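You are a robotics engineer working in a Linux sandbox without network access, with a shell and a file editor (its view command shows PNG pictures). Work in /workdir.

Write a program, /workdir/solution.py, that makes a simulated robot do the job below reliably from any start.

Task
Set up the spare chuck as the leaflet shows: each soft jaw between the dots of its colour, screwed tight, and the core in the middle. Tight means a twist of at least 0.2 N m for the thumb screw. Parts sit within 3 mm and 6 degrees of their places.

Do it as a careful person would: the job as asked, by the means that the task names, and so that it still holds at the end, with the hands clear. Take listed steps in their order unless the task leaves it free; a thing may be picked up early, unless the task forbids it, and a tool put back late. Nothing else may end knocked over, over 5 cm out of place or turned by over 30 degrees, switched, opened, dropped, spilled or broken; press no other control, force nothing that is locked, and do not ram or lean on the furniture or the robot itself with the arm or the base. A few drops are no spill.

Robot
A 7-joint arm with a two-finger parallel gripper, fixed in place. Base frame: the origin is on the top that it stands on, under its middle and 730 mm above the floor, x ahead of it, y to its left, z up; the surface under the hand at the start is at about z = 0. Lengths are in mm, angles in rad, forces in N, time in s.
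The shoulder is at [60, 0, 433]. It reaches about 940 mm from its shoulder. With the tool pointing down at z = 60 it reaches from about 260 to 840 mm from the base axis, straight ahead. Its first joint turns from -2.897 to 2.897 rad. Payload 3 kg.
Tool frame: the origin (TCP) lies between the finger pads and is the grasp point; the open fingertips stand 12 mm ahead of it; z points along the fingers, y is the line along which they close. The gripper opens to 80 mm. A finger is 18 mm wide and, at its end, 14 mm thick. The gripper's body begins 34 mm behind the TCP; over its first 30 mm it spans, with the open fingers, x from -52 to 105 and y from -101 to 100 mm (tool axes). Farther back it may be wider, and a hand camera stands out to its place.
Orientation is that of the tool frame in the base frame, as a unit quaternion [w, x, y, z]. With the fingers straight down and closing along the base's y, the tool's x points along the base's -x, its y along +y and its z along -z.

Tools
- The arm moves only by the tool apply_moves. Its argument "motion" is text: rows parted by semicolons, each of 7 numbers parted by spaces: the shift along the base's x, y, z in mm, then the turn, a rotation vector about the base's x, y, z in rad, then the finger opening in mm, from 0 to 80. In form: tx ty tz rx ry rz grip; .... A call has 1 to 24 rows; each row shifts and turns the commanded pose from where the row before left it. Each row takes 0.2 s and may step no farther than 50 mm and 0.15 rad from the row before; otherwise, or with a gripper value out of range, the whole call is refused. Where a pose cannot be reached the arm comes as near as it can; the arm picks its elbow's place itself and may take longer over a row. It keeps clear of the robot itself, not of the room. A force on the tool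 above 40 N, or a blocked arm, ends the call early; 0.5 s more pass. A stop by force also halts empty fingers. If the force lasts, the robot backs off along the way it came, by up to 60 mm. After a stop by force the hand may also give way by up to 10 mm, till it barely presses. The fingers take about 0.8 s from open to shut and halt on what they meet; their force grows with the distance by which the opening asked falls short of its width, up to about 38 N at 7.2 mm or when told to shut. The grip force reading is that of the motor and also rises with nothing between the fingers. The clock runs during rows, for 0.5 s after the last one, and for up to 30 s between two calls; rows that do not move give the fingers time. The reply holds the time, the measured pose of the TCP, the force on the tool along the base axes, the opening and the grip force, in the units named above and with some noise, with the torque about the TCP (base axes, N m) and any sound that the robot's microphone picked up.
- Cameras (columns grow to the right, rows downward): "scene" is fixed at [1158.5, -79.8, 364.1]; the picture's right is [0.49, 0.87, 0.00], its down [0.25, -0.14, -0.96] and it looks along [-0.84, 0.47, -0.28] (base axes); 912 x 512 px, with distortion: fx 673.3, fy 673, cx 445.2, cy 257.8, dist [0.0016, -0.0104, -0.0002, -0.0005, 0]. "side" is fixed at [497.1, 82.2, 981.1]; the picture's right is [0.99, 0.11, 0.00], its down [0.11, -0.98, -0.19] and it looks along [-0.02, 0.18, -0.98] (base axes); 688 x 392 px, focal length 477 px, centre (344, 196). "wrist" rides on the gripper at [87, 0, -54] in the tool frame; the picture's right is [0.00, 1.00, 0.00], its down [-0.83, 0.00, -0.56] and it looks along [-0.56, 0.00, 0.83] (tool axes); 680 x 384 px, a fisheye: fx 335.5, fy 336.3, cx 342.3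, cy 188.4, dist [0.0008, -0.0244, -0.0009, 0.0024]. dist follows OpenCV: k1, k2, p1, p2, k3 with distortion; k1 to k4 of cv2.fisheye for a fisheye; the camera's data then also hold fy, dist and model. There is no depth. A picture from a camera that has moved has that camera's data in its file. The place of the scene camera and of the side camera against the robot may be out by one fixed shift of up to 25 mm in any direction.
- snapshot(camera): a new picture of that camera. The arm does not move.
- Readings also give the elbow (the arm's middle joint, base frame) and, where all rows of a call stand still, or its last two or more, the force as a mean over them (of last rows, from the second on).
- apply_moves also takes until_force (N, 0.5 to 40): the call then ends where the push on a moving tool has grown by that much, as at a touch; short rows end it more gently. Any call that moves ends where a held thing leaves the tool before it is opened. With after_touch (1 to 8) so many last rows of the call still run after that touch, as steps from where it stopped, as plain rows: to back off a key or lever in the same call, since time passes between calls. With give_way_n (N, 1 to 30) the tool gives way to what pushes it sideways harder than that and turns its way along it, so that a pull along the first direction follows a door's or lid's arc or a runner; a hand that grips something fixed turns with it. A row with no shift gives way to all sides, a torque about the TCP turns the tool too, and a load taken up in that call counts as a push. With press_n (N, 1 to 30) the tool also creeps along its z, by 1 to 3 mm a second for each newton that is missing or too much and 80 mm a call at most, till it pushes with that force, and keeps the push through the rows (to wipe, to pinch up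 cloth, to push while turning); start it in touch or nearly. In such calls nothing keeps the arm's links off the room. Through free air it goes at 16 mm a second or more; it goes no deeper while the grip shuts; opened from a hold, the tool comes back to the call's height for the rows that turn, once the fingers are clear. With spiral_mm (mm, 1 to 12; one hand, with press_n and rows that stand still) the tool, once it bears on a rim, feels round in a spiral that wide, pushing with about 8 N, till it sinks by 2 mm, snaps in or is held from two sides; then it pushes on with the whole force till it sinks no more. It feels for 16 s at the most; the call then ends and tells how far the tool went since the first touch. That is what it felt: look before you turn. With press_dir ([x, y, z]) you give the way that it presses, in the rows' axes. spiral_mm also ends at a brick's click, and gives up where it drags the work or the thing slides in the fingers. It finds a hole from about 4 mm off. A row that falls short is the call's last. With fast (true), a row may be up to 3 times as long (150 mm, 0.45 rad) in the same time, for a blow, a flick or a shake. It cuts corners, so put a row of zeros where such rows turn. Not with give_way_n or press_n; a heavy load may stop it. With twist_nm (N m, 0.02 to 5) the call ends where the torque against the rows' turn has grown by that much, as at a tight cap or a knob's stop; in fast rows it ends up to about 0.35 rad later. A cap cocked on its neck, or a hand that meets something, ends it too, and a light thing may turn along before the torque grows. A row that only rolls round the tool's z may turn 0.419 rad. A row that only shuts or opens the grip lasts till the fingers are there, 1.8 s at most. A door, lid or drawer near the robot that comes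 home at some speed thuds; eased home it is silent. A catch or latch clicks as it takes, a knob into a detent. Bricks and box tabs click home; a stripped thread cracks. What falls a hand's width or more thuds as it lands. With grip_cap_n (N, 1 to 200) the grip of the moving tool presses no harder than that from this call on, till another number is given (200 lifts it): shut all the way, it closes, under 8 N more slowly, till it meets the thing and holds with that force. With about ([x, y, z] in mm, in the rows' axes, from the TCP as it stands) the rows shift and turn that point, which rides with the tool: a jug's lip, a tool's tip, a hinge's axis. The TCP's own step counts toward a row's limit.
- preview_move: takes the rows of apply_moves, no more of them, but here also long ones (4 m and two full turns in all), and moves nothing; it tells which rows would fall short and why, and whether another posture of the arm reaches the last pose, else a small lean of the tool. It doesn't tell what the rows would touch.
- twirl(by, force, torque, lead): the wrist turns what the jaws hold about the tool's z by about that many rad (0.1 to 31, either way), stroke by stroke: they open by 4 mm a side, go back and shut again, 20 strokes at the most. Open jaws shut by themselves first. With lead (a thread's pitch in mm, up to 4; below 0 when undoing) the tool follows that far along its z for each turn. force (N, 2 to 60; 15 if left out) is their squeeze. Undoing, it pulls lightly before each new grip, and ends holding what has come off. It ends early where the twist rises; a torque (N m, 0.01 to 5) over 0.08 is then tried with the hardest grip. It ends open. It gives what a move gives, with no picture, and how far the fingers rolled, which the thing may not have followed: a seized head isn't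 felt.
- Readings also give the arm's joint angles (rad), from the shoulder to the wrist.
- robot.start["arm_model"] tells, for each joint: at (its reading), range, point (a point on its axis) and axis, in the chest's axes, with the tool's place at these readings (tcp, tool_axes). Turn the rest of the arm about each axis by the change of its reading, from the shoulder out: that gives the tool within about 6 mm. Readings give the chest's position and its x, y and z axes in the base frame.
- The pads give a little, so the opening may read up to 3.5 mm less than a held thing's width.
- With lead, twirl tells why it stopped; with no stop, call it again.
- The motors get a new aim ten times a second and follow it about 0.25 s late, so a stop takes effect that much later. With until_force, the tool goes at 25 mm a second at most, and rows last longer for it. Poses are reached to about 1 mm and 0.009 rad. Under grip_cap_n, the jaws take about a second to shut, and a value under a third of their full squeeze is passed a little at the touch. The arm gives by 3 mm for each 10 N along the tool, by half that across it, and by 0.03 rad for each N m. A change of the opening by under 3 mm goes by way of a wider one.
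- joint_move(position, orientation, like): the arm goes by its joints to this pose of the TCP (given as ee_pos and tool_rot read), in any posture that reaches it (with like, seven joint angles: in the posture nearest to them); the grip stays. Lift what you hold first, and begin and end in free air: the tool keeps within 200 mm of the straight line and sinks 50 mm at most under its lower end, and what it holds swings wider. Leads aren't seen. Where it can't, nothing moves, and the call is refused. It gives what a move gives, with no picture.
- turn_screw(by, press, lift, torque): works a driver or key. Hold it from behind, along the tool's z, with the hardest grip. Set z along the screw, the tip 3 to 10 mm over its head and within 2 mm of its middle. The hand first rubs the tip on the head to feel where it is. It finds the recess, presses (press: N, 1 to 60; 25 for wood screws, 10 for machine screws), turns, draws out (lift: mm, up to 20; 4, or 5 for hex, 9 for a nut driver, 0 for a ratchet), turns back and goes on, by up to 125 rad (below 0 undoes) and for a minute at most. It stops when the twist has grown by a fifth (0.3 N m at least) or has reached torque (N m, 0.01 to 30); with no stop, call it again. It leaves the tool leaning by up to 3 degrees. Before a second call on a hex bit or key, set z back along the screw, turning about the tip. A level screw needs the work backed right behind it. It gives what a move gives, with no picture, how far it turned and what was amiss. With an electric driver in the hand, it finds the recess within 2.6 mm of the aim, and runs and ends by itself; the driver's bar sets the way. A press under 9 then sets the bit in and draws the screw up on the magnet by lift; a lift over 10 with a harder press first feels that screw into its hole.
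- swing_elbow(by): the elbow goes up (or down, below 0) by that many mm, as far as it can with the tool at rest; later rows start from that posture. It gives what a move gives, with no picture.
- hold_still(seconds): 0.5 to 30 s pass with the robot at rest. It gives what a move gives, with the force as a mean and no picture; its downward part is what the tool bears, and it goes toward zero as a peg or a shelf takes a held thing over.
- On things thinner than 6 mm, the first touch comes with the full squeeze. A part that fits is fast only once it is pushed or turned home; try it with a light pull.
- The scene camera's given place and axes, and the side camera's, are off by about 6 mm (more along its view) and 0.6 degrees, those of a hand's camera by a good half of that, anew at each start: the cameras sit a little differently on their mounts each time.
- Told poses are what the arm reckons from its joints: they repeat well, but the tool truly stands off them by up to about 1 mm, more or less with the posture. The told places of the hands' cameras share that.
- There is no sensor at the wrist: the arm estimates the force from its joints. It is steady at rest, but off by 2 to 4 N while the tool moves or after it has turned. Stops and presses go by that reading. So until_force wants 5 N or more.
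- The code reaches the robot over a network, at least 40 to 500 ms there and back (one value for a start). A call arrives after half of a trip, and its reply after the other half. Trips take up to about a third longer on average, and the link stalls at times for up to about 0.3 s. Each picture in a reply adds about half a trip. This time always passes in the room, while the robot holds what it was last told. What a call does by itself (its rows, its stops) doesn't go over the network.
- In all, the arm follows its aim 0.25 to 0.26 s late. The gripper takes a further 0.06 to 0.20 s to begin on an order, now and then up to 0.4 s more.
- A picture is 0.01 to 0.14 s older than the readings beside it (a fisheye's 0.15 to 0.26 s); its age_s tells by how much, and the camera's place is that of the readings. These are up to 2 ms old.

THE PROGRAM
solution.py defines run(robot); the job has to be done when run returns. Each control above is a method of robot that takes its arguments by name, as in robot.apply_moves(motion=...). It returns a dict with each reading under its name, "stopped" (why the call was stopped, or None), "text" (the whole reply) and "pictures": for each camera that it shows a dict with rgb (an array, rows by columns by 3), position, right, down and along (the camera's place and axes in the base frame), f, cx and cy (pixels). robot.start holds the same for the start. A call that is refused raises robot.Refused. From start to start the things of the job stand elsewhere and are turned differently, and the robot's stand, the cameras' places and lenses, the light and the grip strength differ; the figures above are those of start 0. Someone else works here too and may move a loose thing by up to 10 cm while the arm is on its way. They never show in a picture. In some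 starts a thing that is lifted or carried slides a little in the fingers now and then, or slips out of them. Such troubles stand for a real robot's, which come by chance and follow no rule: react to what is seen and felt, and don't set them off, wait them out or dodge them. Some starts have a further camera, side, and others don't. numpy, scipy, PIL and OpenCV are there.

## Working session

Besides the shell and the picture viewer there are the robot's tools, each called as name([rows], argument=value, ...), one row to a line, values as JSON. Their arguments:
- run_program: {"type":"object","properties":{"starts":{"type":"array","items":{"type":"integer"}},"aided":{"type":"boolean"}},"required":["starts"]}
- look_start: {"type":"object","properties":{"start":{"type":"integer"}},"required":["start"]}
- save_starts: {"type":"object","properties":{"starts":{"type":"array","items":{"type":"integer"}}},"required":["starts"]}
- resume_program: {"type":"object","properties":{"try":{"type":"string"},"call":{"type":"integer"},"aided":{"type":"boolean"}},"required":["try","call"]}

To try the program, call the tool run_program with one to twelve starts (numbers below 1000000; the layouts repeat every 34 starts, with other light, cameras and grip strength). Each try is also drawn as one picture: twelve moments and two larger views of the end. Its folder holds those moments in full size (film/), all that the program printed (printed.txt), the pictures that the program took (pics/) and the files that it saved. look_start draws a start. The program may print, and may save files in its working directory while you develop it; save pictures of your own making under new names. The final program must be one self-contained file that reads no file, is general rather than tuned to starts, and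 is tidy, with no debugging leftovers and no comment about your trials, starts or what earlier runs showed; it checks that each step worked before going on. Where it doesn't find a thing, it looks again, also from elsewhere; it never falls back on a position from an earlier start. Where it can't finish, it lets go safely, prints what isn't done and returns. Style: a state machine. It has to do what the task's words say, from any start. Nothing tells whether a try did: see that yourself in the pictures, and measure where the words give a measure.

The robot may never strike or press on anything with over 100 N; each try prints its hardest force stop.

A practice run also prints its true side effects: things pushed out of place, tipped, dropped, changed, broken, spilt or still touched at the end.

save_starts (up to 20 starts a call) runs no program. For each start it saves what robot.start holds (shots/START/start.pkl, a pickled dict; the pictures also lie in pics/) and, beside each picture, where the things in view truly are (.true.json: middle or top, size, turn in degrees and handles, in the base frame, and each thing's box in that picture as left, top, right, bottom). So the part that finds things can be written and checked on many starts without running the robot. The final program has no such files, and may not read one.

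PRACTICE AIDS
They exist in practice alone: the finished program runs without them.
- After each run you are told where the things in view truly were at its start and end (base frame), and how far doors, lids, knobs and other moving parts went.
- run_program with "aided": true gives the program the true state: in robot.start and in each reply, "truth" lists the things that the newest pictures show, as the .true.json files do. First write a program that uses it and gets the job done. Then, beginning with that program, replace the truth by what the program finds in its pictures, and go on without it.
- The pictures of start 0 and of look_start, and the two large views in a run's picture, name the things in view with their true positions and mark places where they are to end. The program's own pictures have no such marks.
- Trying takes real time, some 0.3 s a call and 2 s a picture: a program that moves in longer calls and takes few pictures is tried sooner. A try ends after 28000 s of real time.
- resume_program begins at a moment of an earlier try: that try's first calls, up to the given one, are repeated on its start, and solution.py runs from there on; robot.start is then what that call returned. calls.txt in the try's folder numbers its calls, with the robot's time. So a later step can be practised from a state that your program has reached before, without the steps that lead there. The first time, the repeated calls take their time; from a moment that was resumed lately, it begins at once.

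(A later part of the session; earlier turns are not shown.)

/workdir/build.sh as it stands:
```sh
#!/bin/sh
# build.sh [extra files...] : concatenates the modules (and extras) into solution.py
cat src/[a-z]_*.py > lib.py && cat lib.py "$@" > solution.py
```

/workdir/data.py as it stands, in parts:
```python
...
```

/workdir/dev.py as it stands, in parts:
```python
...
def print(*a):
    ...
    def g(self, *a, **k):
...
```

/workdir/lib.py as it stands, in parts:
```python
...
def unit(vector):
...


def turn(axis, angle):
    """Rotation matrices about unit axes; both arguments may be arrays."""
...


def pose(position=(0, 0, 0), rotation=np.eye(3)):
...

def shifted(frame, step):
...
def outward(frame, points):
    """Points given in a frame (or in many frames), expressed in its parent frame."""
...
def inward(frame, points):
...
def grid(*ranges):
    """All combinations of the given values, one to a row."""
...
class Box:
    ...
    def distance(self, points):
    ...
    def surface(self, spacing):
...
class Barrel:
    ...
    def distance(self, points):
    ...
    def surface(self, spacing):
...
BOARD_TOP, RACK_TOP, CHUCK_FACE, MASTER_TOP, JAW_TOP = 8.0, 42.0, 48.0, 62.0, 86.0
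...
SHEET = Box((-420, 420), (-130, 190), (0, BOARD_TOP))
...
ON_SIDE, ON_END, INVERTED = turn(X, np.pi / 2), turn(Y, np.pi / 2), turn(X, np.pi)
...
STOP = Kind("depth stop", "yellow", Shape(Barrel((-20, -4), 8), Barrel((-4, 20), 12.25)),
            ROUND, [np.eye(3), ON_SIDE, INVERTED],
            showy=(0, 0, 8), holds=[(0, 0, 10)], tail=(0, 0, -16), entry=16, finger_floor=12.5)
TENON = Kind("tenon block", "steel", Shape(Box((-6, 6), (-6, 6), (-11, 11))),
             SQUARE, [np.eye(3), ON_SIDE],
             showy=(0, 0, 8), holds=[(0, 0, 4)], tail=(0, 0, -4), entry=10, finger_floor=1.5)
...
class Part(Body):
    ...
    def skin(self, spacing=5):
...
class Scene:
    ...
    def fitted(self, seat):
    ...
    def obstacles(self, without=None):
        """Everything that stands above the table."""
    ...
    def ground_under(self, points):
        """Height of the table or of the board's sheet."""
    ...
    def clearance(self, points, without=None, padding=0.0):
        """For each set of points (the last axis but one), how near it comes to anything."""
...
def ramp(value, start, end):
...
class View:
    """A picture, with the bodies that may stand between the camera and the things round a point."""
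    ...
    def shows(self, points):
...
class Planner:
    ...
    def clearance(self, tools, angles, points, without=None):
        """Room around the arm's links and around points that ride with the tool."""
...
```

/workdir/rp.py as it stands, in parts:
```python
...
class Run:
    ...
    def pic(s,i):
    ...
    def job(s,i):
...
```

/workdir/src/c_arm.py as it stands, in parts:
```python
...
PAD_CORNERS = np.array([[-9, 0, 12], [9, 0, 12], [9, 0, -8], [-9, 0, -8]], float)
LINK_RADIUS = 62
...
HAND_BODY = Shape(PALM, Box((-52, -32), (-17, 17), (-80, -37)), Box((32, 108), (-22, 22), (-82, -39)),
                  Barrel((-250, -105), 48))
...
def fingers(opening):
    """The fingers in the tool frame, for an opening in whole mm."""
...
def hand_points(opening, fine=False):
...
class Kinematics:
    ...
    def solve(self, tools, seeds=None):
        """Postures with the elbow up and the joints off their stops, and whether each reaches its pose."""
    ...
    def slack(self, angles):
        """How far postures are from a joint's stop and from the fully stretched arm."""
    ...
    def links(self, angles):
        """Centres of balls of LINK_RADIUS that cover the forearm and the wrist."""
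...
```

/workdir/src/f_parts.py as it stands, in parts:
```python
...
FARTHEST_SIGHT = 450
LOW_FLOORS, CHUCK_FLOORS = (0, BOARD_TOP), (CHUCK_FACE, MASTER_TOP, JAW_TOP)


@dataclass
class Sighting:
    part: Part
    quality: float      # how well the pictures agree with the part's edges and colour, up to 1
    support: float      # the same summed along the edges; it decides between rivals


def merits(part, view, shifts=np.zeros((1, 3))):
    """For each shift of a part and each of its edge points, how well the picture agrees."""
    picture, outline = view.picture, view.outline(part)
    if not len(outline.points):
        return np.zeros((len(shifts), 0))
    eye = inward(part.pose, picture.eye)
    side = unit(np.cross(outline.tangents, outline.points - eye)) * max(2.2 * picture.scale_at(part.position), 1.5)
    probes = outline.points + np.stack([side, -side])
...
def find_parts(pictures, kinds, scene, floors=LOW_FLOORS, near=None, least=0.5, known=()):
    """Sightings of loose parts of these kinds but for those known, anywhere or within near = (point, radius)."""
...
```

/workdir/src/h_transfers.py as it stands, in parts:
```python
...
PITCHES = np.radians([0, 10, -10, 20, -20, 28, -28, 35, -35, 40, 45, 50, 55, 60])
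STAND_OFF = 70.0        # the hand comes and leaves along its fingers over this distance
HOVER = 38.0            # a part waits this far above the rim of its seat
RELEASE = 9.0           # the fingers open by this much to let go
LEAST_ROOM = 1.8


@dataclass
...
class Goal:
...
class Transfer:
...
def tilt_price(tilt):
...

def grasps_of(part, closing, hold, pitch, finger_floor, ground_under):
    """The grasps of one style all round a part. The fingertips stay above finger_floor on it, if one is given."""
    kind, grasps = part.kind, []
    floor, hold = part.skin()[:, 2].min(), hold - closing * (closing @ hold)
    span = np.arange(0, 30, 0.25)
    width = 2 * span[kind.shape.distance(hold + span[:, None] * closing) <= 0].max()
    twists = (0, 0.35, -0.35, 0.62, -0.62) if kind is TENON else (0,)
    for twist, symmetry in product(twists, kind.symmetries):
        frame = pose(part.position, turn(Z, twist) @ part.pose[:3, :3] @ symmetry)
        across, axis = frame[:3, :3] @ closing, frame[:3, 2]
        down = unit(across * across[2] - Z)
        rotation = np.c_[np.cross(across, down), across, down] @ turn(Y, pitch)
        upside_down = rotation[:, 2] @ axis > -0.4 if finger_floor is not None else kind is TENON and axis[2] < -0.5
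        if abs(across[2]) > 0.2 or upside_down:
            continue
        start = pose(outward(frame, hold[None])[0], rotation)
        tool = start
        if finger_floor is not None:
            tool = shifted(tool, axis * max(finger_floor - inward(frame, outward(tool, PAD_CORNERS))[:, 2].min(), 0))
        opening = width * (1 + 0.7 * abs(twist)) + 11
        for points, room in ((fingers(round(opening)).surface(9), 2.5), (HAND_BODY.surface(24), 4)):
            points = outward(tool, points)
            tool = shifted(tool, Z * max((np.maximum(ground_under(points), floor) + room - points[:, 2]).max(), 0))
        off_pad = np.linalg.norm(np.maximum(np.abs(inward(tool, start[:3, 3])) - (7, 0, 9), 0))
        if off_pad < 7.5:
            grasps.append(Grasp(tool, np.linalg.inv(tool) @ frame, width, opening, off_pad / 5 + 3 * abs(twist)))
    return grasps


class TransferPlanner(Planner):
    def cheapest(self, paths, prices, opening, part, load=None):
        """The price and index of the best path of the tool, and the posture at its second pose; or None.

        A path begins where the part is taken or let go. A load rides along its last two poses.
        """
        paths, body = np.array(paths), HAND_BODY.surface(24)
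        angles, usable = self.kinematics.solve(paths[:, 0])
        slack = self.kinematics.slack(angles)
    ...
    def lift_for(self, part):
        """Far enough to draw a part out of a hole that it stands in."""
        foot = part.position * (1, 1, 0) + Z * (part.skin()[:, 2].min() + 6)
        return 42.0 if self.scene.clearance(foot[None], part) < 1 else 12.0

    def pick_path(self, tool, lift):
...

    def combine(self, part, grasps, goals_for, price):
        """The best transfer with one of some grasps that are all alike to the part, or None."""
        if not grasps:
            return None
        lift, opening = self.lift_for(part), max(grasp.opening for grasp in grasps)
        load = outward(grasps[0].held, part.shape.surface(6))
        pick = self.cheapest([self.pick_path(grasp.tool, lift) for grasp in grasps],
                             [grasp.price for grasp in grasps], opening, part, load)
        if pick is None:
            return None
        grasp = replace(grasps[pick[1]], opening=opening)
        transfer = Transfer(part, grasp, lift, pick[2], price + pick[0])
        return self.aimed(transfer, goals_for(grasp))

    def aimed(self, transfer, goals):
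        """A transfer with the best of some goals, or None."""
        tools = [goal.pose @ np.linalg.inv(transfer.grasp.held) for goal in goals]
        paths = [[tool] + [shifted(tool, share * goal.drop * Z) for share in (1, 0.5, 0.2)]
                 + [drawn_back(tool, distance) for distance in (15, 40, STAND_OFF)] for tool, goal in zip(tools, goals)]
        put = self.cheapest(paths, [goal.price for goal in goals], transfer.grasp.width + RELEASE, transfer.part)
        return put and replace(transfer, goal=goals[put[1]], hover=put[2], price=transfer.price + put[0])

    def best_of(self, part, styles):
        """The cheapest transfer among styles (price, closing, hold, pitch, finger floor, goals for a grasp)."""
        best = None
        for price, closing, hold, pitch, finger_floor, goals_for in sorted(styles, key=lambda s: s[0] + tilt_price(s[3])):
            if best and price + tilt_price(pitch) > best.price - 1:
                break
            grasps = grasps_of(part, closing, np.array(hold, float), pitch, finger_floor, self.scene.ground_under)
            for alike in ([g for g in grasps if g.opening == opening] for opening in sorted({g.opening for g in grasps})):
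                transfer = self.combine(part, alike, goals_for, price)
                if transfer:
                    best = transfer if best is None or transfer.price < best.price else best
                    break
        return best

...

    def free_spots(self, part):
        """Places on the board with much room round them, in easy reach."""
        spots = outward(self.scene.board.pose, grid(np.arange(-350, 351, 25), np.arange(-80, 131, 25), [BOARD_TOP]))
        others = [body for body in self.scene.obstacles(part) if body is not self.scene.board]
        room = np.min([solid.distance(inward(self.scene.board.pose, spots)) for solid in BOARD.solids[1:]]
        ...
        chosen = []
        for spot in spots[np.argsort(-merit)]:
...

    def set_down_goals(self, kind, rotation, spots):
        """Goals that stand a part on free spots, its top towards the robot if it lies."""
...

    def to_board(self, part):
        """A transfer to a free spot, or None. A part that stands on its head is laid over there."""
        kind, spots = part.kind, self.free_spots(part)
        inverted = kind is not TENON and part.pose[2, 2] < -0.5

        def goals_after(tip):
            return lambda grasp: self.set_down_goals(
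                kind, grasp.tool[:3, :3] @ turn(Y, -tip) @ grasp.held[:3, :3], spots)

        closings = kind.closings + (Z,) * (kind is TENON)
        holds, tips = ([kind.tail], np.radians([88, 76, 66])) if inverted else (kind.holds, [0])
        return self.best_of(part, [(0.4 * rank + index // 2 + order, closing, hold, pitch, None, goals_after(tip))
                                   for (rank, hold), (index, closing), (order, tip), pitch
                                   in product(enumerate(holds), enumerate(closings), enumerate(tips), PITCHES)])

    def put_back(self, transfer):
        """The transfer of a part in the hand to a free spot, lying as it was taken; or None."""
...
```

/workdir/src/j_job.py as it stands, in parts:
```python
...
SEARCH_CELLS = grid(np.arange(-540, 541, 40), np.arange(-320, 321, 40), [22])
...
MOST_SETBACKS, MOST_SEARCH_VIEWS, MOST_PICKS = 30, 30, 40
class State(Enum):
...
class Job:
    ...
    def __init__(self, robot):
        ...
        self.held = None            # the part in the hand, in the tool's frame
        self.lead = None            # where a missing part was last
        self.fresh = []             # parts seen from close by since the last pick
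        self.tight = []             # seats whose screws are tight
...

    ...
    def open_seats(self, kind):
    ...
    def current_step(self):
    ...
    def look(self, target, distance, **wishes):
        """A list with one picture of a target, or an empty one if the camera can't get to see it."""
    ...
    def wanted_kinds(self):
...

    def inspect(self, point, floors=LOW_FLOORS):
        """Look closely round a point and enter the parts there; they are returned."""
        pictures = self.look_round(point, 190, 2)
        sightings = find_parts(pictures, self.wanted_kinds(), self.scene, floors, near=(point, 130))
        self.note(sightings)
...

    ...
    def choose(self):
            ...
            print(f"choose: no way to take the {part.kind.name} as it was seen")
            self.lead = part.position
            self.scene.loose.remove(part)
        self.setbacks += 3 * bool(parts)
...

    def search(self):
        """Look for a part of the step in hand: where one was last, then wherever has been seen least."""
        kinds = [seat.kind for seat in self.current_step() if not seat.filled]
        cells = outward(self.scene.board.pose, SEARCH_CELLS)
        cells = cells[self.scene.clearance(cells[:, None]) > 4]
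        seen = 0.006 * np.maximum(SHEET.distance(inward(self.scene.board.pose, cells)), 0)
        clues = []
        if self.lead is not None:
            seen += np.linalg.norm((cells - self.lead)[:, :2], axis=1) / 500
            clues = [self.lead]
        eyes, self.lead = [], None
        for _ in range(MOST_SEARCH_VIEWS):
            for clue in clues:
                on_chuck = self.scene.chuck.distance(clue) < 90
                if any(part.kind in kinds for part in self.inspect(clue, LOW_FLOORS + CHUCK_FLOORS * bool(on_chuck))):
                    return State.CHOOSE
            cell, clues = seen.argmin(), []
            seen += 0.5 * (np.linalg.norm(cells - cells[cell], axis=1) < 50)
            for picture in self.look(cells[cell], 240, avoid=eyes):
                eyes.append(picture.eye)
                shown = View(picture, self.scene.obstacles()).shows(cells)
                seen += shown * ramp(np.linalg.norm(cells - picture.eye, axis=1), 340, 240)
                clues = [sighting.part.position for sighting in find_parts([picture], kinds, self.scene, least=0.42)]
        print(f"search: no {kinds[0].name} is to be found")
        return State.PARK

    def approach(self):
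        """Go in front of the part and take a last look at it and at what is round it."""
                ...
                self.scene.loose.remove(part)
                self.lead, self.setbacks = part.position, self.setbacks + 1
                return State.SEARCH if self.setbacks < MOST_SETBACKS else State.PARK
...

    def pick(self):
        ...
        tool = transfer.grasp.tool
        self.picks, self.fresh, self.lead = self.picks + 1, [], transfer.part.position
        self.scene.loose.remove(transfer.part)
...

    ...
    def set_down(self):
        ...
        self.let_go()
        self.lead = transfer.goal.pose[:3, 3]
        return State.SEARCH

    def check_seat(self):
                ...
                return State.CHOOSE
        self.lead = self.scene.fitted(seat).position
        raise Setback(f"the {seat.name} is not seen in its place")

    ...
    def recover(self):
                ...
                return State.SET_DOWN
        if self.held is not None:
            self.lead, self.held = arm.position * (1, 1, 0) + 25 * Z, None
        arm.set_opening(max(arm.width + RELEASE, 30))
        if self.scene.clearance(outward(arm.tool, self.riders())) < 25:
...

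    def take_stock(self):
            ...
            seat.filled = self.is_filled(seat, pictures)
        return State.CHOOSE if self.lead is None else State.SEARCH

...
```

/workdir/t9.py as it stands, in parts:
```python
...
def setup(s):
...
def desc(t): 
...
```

View /workdir/pics/m.png

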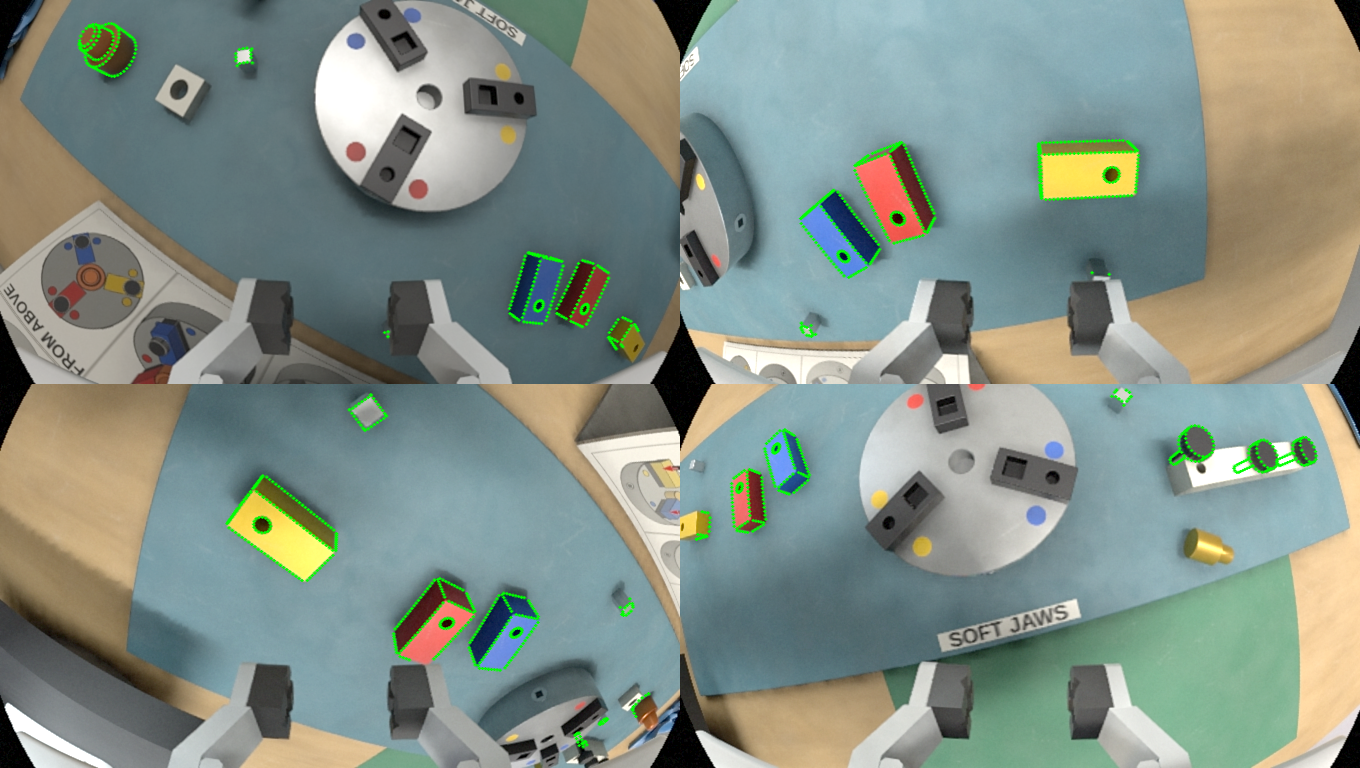

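```bash
cd /workdir && export OMP_NUM_THREADS=1 OPENBLAS_NUM_THREADS=1 && cat > ed.py <<'E'
def sub(f,*pairs):
    s=open(f).read()
    for a,b in pairs:
        assert a in s,(f,a); s=s.replace(a,b)
    open(f,'w').write(s)
def between(f,start,end,new):
    s=open(f).read(); i=s.index(start); j=s.index(end,i) if end else len(s)
    open(f,'w').write(s[:i]+new+s[j:])
E
python3 - <<'E'
from ed import *
f='src/h_transfers.py'
between(f,'def grasps_of','class TransferPlanner','''def grasps_of(part, style, ground_under):
    """The grasps of one style all round a part, in groups that hold it alike."""
    kind, closing = part.kind, style.closing
    floor, hold = part.skin()[:, 2].min(), style.hold - closing * (closing @ style.hold)
    span = np.arange(0, 30, 0.25)
    width = 2 * span[kind.shape.distance(hold + span[:, None] * closing) <= 0].max()
    pad = grid(np.arange(-7.5, 8), [width / 2 - 0.15], np.arange(-6, 10))
    for twist in TWISTS if kind is TENON else [0]:
        opening, grasps = width * (1 + 0.7 * abs(twist)) + 11, []
        for symmetry in kind.symmetries:
            frame = pose(part.position, turn(Z, twist) @ part.pose[:3, :3] @ symmetry)
            across, axis = frame[:3, :3] @ closing, frame[:3, 2]
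            down = unit(across * across[2] - Z)
            rotation = np.c_[np.cross(across, down), across, down] @ turn(Y, style.pitch)
            tool = pose(outward(frame, hold[None])[0], rotation)
            if abs(across[2]) > 0.2 or kind is TENON and axis[2] < -0.5:
                continue
            if style.rise is not None:
                if rotation[:, 2] @ axis > -0.4:
                    continue
                lowest = inward(frame, outward(tool, PAD_CORNERS))[:, 2].min()
                tool = shifted(tool, axis * max(kind.finger_floor - style.rise - lowest, 0))
            tool = shifted(tool, style.higher * Z)
            for points, room in ((fingers(round(opening)).surface(9), 2.5), (HAND_BODY.surface(24), 4)):
                points = outward(tool, points)
                tool = shifted(tool, Z * max((np.maximum(ground_under(points), floor) + room - points[:, 2]).max(), 0))
            contact = np.sum(kind.shape.distance(inward(frame, outward(tool, pad))) < 0)
            contact *= 2.5 if kind.is_round and closing[2] == 0 else 1
            if contact > LEAST_CONTACT:
                price = 2 * ramp(contact, 85, LEAST_CONTACT) + 3 * abs(twist)
                grasps.append(Grasp(tool, np.linalg.inv(tool) @ frame, width, opening, price))
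        if grasps:
            yield grasps


''')
sub(f,('''@dataclass
class Grasp:''','''@dataclass
class Style:
    """A way to take a part, in its own frame."""
    closing: np.ndarray
    hold: np.ndarray
    pitch: float
    higher: float           # the pads take it that much higher than they could
    price: float
    rise: float = None      # for a part bound for its seat: how far above it the part is let go
    tip: float = 0.0        # for a part that is set down: how far it is tipped over


@dataclass
class Grasp:'''),
("LEAST_ROOM = 1.8\n","LEAST_ROOM = 1.8\nLEAST_CONTACT = 20      # mm² between a pad and a part\n"),
("STAND_OFF = 70.0 ","TWISTS = (0, 0.35, -0.35, 0.62, -0.62)      # closing fingers turn a tenon block by this much\nSTAND_OFF = 70.0 "))
between(f,'    def combine(','    def aimed','')
between(f,'    def best_of','    def free_spots','''    def best_of(self, part, styles, goals_for):
        """The cheapest transfer of a part in one of some styles, or None."""
        best, lift = None, self.lift_for(part)
        for style in sorted(styles, key=lambda style: style.price + tilt_price(style.pitch)):
            if best and style.price + tilt_price(style.pitch) > best.price - 1:
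                break
            for grasps in grasps_of(part, style, self.scene.ground_under):
                pick = self.cheapest([self.pick_path(grasp.tool, lift) for grasp in grasps],
                                     [grasp.price for grasp in grasps], grasps[0].opening, part,
                                     outward(grasps[0].held, part.shape.surface(6)))
                if pick:
                    grasp = grasps[pick[1]]
                    transfer = self.aimed(Transfer(part, grasp, lift, pick[2], style.price + pick[0]),
                                          goals_for(style, grasp))
                    best = min(filter(None, (best, transfer)), key=lambda transfer: transfer.price, default=None)
                    break
        return best

    def to_seat(self, part, seats):
        """A transfer of a part into one of some seats, or None."""
        kind = part.kind

        def goals_for(style, grasp):
            return [Goal(shifted(self.scene.fitted(seat).pose @ pose(rotation=symmetry), style.rise * Z),
                         HOVER + kind.entry - style.rise, seat, style.rise)
                    for seat in seats for symmetry in kind.symmetries if symmetry[2, 2] > 0]

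        styles = [Style(closing, np.array(hold), pitch, higher, 0.4 * rank + index // 2 + 1.5 * share + higher / 8,
                        rise=share * kind.entry)
                  for (rank, hold), (index, closing), (share, higher), pitch
                  in product(enumerate(kind.holds), enumerate(kind.closings),
                             ((0, 0), (0.25, 0), (0.5, 0), (0.25, 4), (0.5, 7)), PITCHES)]
        return self.best_of(part, styles, goals_for)

''')
between(f,'    def to_board','    def put_back','''    def to_board(self, part):
        """A transfer to a free spot, or None. A part that stands on its head is laid over there."""
        kind, spots = part.kind, self.free_spots(part)

        def goals_for(style, grasp):
            return self.set_down_goals(kind, grasp.tool[:3, :3] @ turn(Y, -style.tip) @ grasp.held[:3, :3], spots)

        inverted = kind is not TENON and part.pose[2, 2] < -0.5
        holds, tips = ([kind.tail], np.radians([88, 76, 66])) if inverted else (kind.holds, [0])
        styles = [Style(closing, np.array(hold), pitch, higher, 0.4 * rank + 0.3 * index + order + higher / 8, tip=tip)
                  for (rank, hold), (index, closing), (order, tip), higher, pitch
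                  in product(enumerate(holds), enumerate(kind.closings + (Z,)), enumerate(tips), (0, 4, 7), PITCHES)]
        return self.best_of(part, styles, goals_for)

''')
f='src/j_job.py'
between(f,'    def search(self)','    def approach','''    def search(self):
        """Look for a part of the step in hand: where one was last, then wherever has been seen least."""
        scene, kinds = self.scene, [seat.kind for seat in self.current_step() if not seat.filled]
        cells = outward(scene.board.pose, SEARCH_CELLS)
        cells[:, 2] += 70 * (scene.chuck.distance(cells) < 5)
        cells = cells[scene.clearance(cells[:, None]) > 4]
        seen = 0.006 * np.maximum(SHEET.distance(inward(scene.board.pose, cells * (1, 1, 0))), 0)
        if self.trail:
            seen += np.min([np.linalg.norm((cells - point)[:, :2], axis=1) for point in self.trail], 0) / 400
        eyes, self.trail = [], []
        for _ in range(MOST_SEARCH_VIEWS):
            cell = seen.argmin()
            seen += 0.5 * (np.linalg.norm(cells - cells[cell], axis=1) < 50)
            for picture in self.look(cells[cell], 240, avoid=eyes):
                eyes.append(picture.eye)
                shown = View(picture, scene.obstacles()).shows(cells)
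                seen += shown * ramp(np.linalg.norm(cells - picture.eye, axis=1), 340, 240)
                clues = find_parts([picture], self.wanted_kinds(), scene, ALL_FLOORS, least=0.42, known=scene.loose)
                for clue in sorted(clues, key=lambda clue: -clue.quality):
                    if clue.part.kind in kinds and any(part.kind in kinds for part in self.inspect(clue.part.position)):
                        return State.CHOOSE
        print(f"search: no {kinds[0].name} is to be found")
        return State.PARK

''')
sub(f,("    def inspect(self, point, floors=LOW_FLOORS):","    def inspect(self, point):"),
("self.scene, floors, near=(point, 130))","self.scene, ALL_FLOORS, near=(point, 130))"),
("        self.lead = None            # where a missing part was last","        self.trail = []             # where a missing part was last"),
("            self.lead = part.position\n","            self.trail = [part.position]\n"),
("self.lead, self.setbacks = part.position, self.setbacks + 1","self.trail, self.setbacks = [part.position], self.setbacks + 1"),
("self.picks, self.fresh, self.lead = self.picks + 1, [], transfer.part.position","self.picks, self.fresh, self.trail = self.picks + 1, [], [transfer.part.position]"),
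("        self.lead = transfer.goal.pose[:3, 3]\n","        self.trail = [transfer.goal.pose[:3, 3]]\n"),
("                self.lead = None\n","                self.trail = []\n"),
("        self.lead = self.scene.fitted(seat).position\n","        self.trail = [self.scene.fitted(seat).position]\n"),
('''        if self.held is not None:
            self.lead, self.held = arm.position * (1, 1, 0) + 25 * Z, None
''','''        if self.held is not None:
            self.trail, self.held = list(np.linspace(self.trail[0], arm.position, 5)), None
'''),
("return State.CHOOSE if self.lead is None else State.SEARCH","return State.SEARCH if self.trail and not all(seat.filled for seat in self.current_step()) else State.CHOOSE"),
)
sub('src/f_parts.py',("LOW_FLOORS, CHUCK_FLOORS = (0, BOARD_TOP), (CHUCK_FACE, MASTER_TOP, JAW_TOP)","LOW_FLOORS, ALL_FLOORS = (0, BOARD_TOP), (0, BOARD_TOP, CHUCK_FACE, MASTER_TOP, JAW_TOP)"))
E
grep -n "lead" src/j_job.py; ./build.sh dev.py; timeout 300 python3 t9.py 0 9 15 13 5 4; timeout 100 python3 - <<'E'
from rp import *
from t9 import desc
r=Run('013_start10'); j=r.job(24); sc=j.scene
p=Part(STOP.shape,pose((642,188,20.25),turn(Z,np.radians(-119+180))@ON_SIDE),STOP)
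p=[s.part for s in find_parts([r.pic(22),r.pic(23)],[STOP],sc,near=(p.position,50))][0]; sc.loose.append(p)
for t in j.planner.to_seat(p,j.open_seats(STOP)),j.planner.to_board(p): print(t and desc(t))
E
```

```text
393:            arm.call("twirl", by=18, force=15, torque=TIGHTENING_TORQUE, lead=THREAD_PITCH)
0 3s ten p40>50 r5 $7.0
9 5s FAIL tenon block [230. 139.   6.]
15 7s ten p40>50 r5 $8.5; ten p50>50 r2 $8.3
13 23s ten p-10>10 r2 $2.1; ten p35>35 r0 $4.2; ten p-20>20 r2 $3.0; STAGE thu p40>26 r0 $4.6; thu p-10>66 r6 $4.4
5 14s ten p28>28 r2 $2.7; red p0>0 r6 $2.9
4 9s dep p-20>20 r4 $3.6; ten p50>50 r2 $5.7
None
dep p0>0 r0 $1.9
```

```bash
cd /workdir && export OMP_NUM_THREADS=1 OPENBLAS_NUM_THREADS=1 && timeout 100 python3 - <<'E'
from t9 import *
arm,sc,pl=setup(9); p=[p for p in sc.loose if p.kind is TENON and abs(p.pose[2,2])<.5][0]
for c in (Y,Z):
  for pitch in (10,20,28,35,40,45):
    for G in grasps_of(p,Style(c,np.array([0,0,4.]),np.radians(pitch),0,0),sc.ground_under):
        T=np.array([g.tool for g in G]); a,ok=arm.kinematics.solve(T); k=ok&(arm.kinematics.slack(a)>.05)
        if k.any(): print(c[2],pitch,round(G[0].opening),T[k,2,3],np.array([g.price for g in G])[k],arm.kinematics.slack(a)[k],pl.clearance(T,a,HAND_BODY.surface(24))[k],sc.clearance(outward(T,fingers(round(G[0].opening)).surface(9)))[k])
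E
```

```text
0.0 10 23 [15.88] [0.12] [0.14] [-8.23] [1.44]
0.0 10 26 [15.88 15.88] [1.17 1.05] [0.13 0.15] [-8.23 -8.23] [2.5  1.07]
0.0 10 28 [15.88 15.88] [1.98 1.86] [0.13 0.14] [-9.58 -9.58] [2.5 2.5]
0.0 20 23 [16.85] [0.68] [0.2] [-3.89] [2.1]
0.0 20 26 [16.85 16.85] [1.73 1.51] [0.19 0.21] [-11.99 -11.99] [2.5  1.46]
0.0 20 28 [16.85 16.85] [2.54 2.32] [0.18 0.19] [-12.34 -11.99] [2.5 2.5]
0.0 28 23 [17.32] [0.98] [0.28] [2.12] [2.5]
0.0 28 26 [17.32 17.32 17.32 17.32] [2.03 2.03 1.94 1.94] [0.15 0.28 0.29 0.16] [-14.13 -13.26 -11.75 -14.13] [2.17 2.5  2.38 2.5 ]
0.0 28 28 [17.32 17.32 17.32 17.32] [2.84 2.84 2.75 2.75] [0.27 0.28 0.29 0.27] [-14.13 -14.13 -14.11 -14.13] [2.5 2.5 2.5 2.5]
0.0 35 23 [17.49] [1.11] [0.35] [6.3] [2.5]
0.0 35 26 [17.49 17.49 17.49 17.49] [2.16 2.16 2.13 2.13] [0.21 0.35 0.37 0.21] [-14.85 -11.74  -8.88 -14.85] [1.01 2.5  2.5  2.5 ]
0.0 35 28 [17.49 17.49 17.49 17.49] [2.97 2.97 2.94 2.94] [0.26 0.35 0.36 0.25] [-14.85 -13.08 -13.08 -14.85] [2.5 2.5 2.5 2.5]
0.0 40 23 [17.48] [1.11] [0.41] [4.4] [2.5]
0.0 40 26 [17.48 17.48 17.48 17.48] [2.16 2.16 2.16 2.16] [0.21 0.4  0.42 0.2 ] [-17.72  -9.7   -6.84 -20.19] [0.37 2.5  2.5  2.5 ]
0.0 40 28 [17.48 17.48 17.48 17.48] [2.97 2.97 2.97 2.97] [0.26 0.39 0.41 0.25] [-13.36 -13.36 -13.36 -13.36] [2.5 2.5 2.5 2.5]
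0.0 45 26 [18.99 17.35] [2.8  2.28] [0.2 0.2] [-21.64 -22.28] [2.5 2.5]
0.0 45 28 [17.35 17.35] [3.09 3.09] [0.26 0.26] [-14.05 -14.96] [2.5 2.5]
1.0 10 43 [15.88 15.88 15.88 15.88] [2.29 2.29 2.29 2.29] [0.13 0.13 0.13 0.13] [-9.58 -9.58 -9.58 -9.58] [2.5 2.5 2.5 2.5]
1.0 20 38 [18.59 18.59 18.59 18.59] [2.53 2.53 2.53 2.53] [0.13 0.13 0.13 0.13] [-14.07 -14.07 -14.07 -14.07] [0.98 0.98 0.98 0.98]
1.0 20 43 [16.85 16.85 16.85 16.85] [2.69 2.69 2.69 2.69] [0.16 0.16 0.16 0.16] [-12.34 -12.34 -12.34 -12.34] [2.5 2.5 2.5 2.5]
1.0 28 38 [17.32 17.32 17.32 17.32] [2.1 2.1 2.1 2.1] [0.36 0.36 0.36 0.36] [-14.13 -14.13 -14.13 -14.13] [0.39 0.39 0.39 0.39]
1.0 28 43 [17.32 17.32 17.32 17.32 17.32 17.32 17.32 17.32] [2.91 2.91 2.91 2.91 2.91 2.91 2.91 2.91] [0.31 0.35 0.31 0.35 0.31 0.35 0.31 0.35] [-13.26 -14.13 -13.26 -14.13 -13.26 -14.13 -13.26 -14.13] [2.5 2.5 2.5 2.5 2.5 2.5 2.5 2.5]
1.0 35 38 [17.49 17.49 17.49 17.49] [2.19 2.19 2.19 2.19] [0.37 0.37 0.37 0.37] [-14.85 -14.85 -14.85 -14.85] [1.01 1.01 1.01 1.01]
1.0 35 43 [17.49 17.49 17.49 17.49 17.49 17.49 17.49 17.49] [3. 3. 3. 3. 3. 3. 3. 3.] [0.31 0.37 0.31 0.37 0.31 0.37 0.31 0.37] [-13.08 -14.85 -13.08 -14.85 -13.08 -14.85 -13.08 -14.85] [2.5 2.5 2.5 2.5 2.5 2.5 2.5 2.5]
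1.0 40 38 [19.69 17.48 19.69 17.48 19.69 17.48 19.69 17.48] [2.96 2.22 2.96 2.22 2.96 2.22 2.96 2.22] [0.34 0.38 0.34 0.38 0.34 0.38 0.34 0.38] [ -0.68 -13.36  -0.68 -13.36  -0.68 -13.36  -0.68 -13.36] [2.5  1.75 2.5  1.75 2.5  1.75 2.5  1.75]
1.0 40 43 [17.48 17.48 17.48 17.48 17.48 17.48 17.48 17.48] [3.03 3.03 3.03 3.03 3.03 3.03 3.03 3.03] [0.31 0.39 0.31 0.39 0.31 0.39 0.31 0.39] [-12.22 -13.36 -12.22 -13.36 -12.22 -13.36 -12.22 -13.36] [2.5 2.5 2.5 2.5 2.5 2.5 2.5 2.5]
1.0 45 38 [18.99 18.99 18.99 18.99] [2.8 2.8 2.8 2.8] [0.36 0.36 0.36 0.36] [2.03 2.03 2.03 2.03] [2.5 2.5 2.5 2.5]
1.0 45 43 [17.35 17.35 17.35 17.35] [3.15 3.15 3.15 3.15] [0.32 0.32 0.32 0.32] [-10.75 -10.75 -10.75 -10.75] [2.5 2.5 2.5 2.5]
```

```bash
cd /workdir && export OMP_NUM_THREADS=1 OPENBLAS_NUM_THREADS=1 && timeout 100 python3 - <<'E'
from t9 import *
arm,sc,pl=setup(9); p=[p for p in sc.loose if p.kind is TENON and abs(p.pose[2,2])<.5][0]; k=arm.kinematics
for pitch in (28,35,40):
    G=next(grasps_of(p,Style(Y,np.array([0,0,4.]),np.radians(pitch),0,0),sc.ground_under))
    for g in G:
        path=np.array(pl.pick_path(g.tool,12)); a,ok=k.solve(path[:1])
        if ok[0] and k.slack(a)>.1:
            A,ok=k.solve(path,np.tile(a,(8,1))); print(pitch,ok.all(),k.slack(A),pl.clearance(path,A,hand_points(23,True)),sc.clearance(k.links(A),None,LINK_RADIUS)); 
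            P=outward(path[0],hand_points(23,True)); d=sc.stand.distance(P); print(d.min(),hand_points(23,True)[d.argmin()],P[d.argmin()])
E
```

```text
28 True [0.28 0.26 0.26 0.27 0.27 0.26 0.25 0.24] [-1.19 29.4   7.15  0.99 -1.19 -4.36  0.99 20.86] [45. 45. 45. 45. 45. 45. 45. 45.]
-1.1930673801506373 [ 32.   102.   -46.91] [146.31 198.2   73.76]
35 True [0.35 0.37 0.36 0.35 0.35 0.33 0.33 0.34] [ 1.37 35.1  13.55  6.02  2.26 -1.51  6.02 24.43] [45. 45. 45. 45. 45. 45. 45. 45.]
1.370823496232755 [ 32.   102.   -40.45] [148.42 200.63  68.98]
40 True [0.41 0.45 0.43 0.42 0.42 0.39 0.4  0.42] [ 2.5  40.6  18.78  8.01  3.48  1.15  9.59 28.37] [45. 45. 45. 45. 45. 45. 45. 45.]
3.9910556911683863 [ 32.   102.   -40.45] [151.37 204.02  69.04]
```

```bash
cd /workdir && export OMP_NUM_THREADS=1 OPENBLAS_NUM_THREADS=1 && sed -i 's/part) < 1 else 12.0/part) < 1 else 4.0/' src/h_transfers.py && ./build.sh dev.py; timeout 300 python3 t9.py 9 15
```

```text
9 7s STAGE ten p40>40 r0 $5.6; ten p40>50 r5 $6.4
15 7s ten p40>50 r5 $8.5; ten p50>50 r2 $8.3
```

run_program(starts=[10], aided=true)

```text
start 10: the program ran to its end; ended at 1238 s after 512 calls; force stops 0; side effects: none; picture: runs/014_start10/film.png
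truly, at the start (base frame, mm): depth stop middle [608.0, 186.0, 28.0], turned -113.0 degrees; tenon block middle [603.0, 324.0, 19.0], turned 125.0 degrees; red soft jaw middle [251.0, 343.0, 20.0], turned 93.0 degrees; tenon block middle [401.0, 444.0, 19.0], turned -17.0 degrees; yellow soft jaw middle [135.0, 357.0, 20.0], turned 168.0 degrees; tenon block middle [140.0, 434.0, 19.0], turned -21.0 degrees; blue soft jaw middle [307.0, 362.0, 20.0], turned 106.0 degrees; round mould core middle [740.0, 370.0, 35.0], turned 0.0 degrees; thumb screw middle [638.0, 266.0, 33.0], turned 118.0 degrees; thumb screw middle [705.0, 250.0, 33.0], turned 0.0 degrees; thumb screw middle [770.0, 250.0, 33.0], turned 0.0 degrees; spare chuck middle [470.0, 290.0, 35.0], turned 0.0 degrees; chuck kit board middle [470.0, 320.0, 21.0], turned 0.0 degrees
truly, at the end (base frame, mm): depth stop middle [471.0, 289.0, 52.0], turned -28.0 degrees; tenon block middle [470.0, 326.0, 63.0], turned 180.0 degrees; red soft jaw middle [471.0, 338.0, 74.0], turned 90.0 degrees; tenon block middle [502.0, 271.0, 63.0], turned -120.0 degrees; yellow soft jaw middle [428.0, 265.0, 74.0], turned -149.0 degrees; tenon block middle [438.0, 271.0, 63.0], turned -58.0 degrees; blue soft jaw middle [512.0, 265.0, 74.0], turned -30.0 degrees; round mould core middle [470.0, 289.0, 98.0], turned 146.0 degrees; thumb screw middle [471.0, 350.0, 77.0], turned -82.0 degrees; thumb screw middle [523.0, 259.0, 77.0], turned 26.0 degrees; thumb screw middle [417.0, 259.0, 77.0], turned -122.0 degrees; spare chuck middle [470.0, 289.0, 35.0], turned 0.0 degrees; chuck kit board middle [470.0, 320.0, 21.0], turned 0.0 degrees; chuck leaflet middle [470.0, 593.0, 133.0], turned 0.0 degrees
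315 insert: the thumb screw at yellow does not go in
348 check_seat: the thumb screw at yellow is not seen in its place
400 approach: the thumb screw is not seen where it was
913 choose: no way to take the thumb screw as it was seen
1238 The chuck is set up.
```

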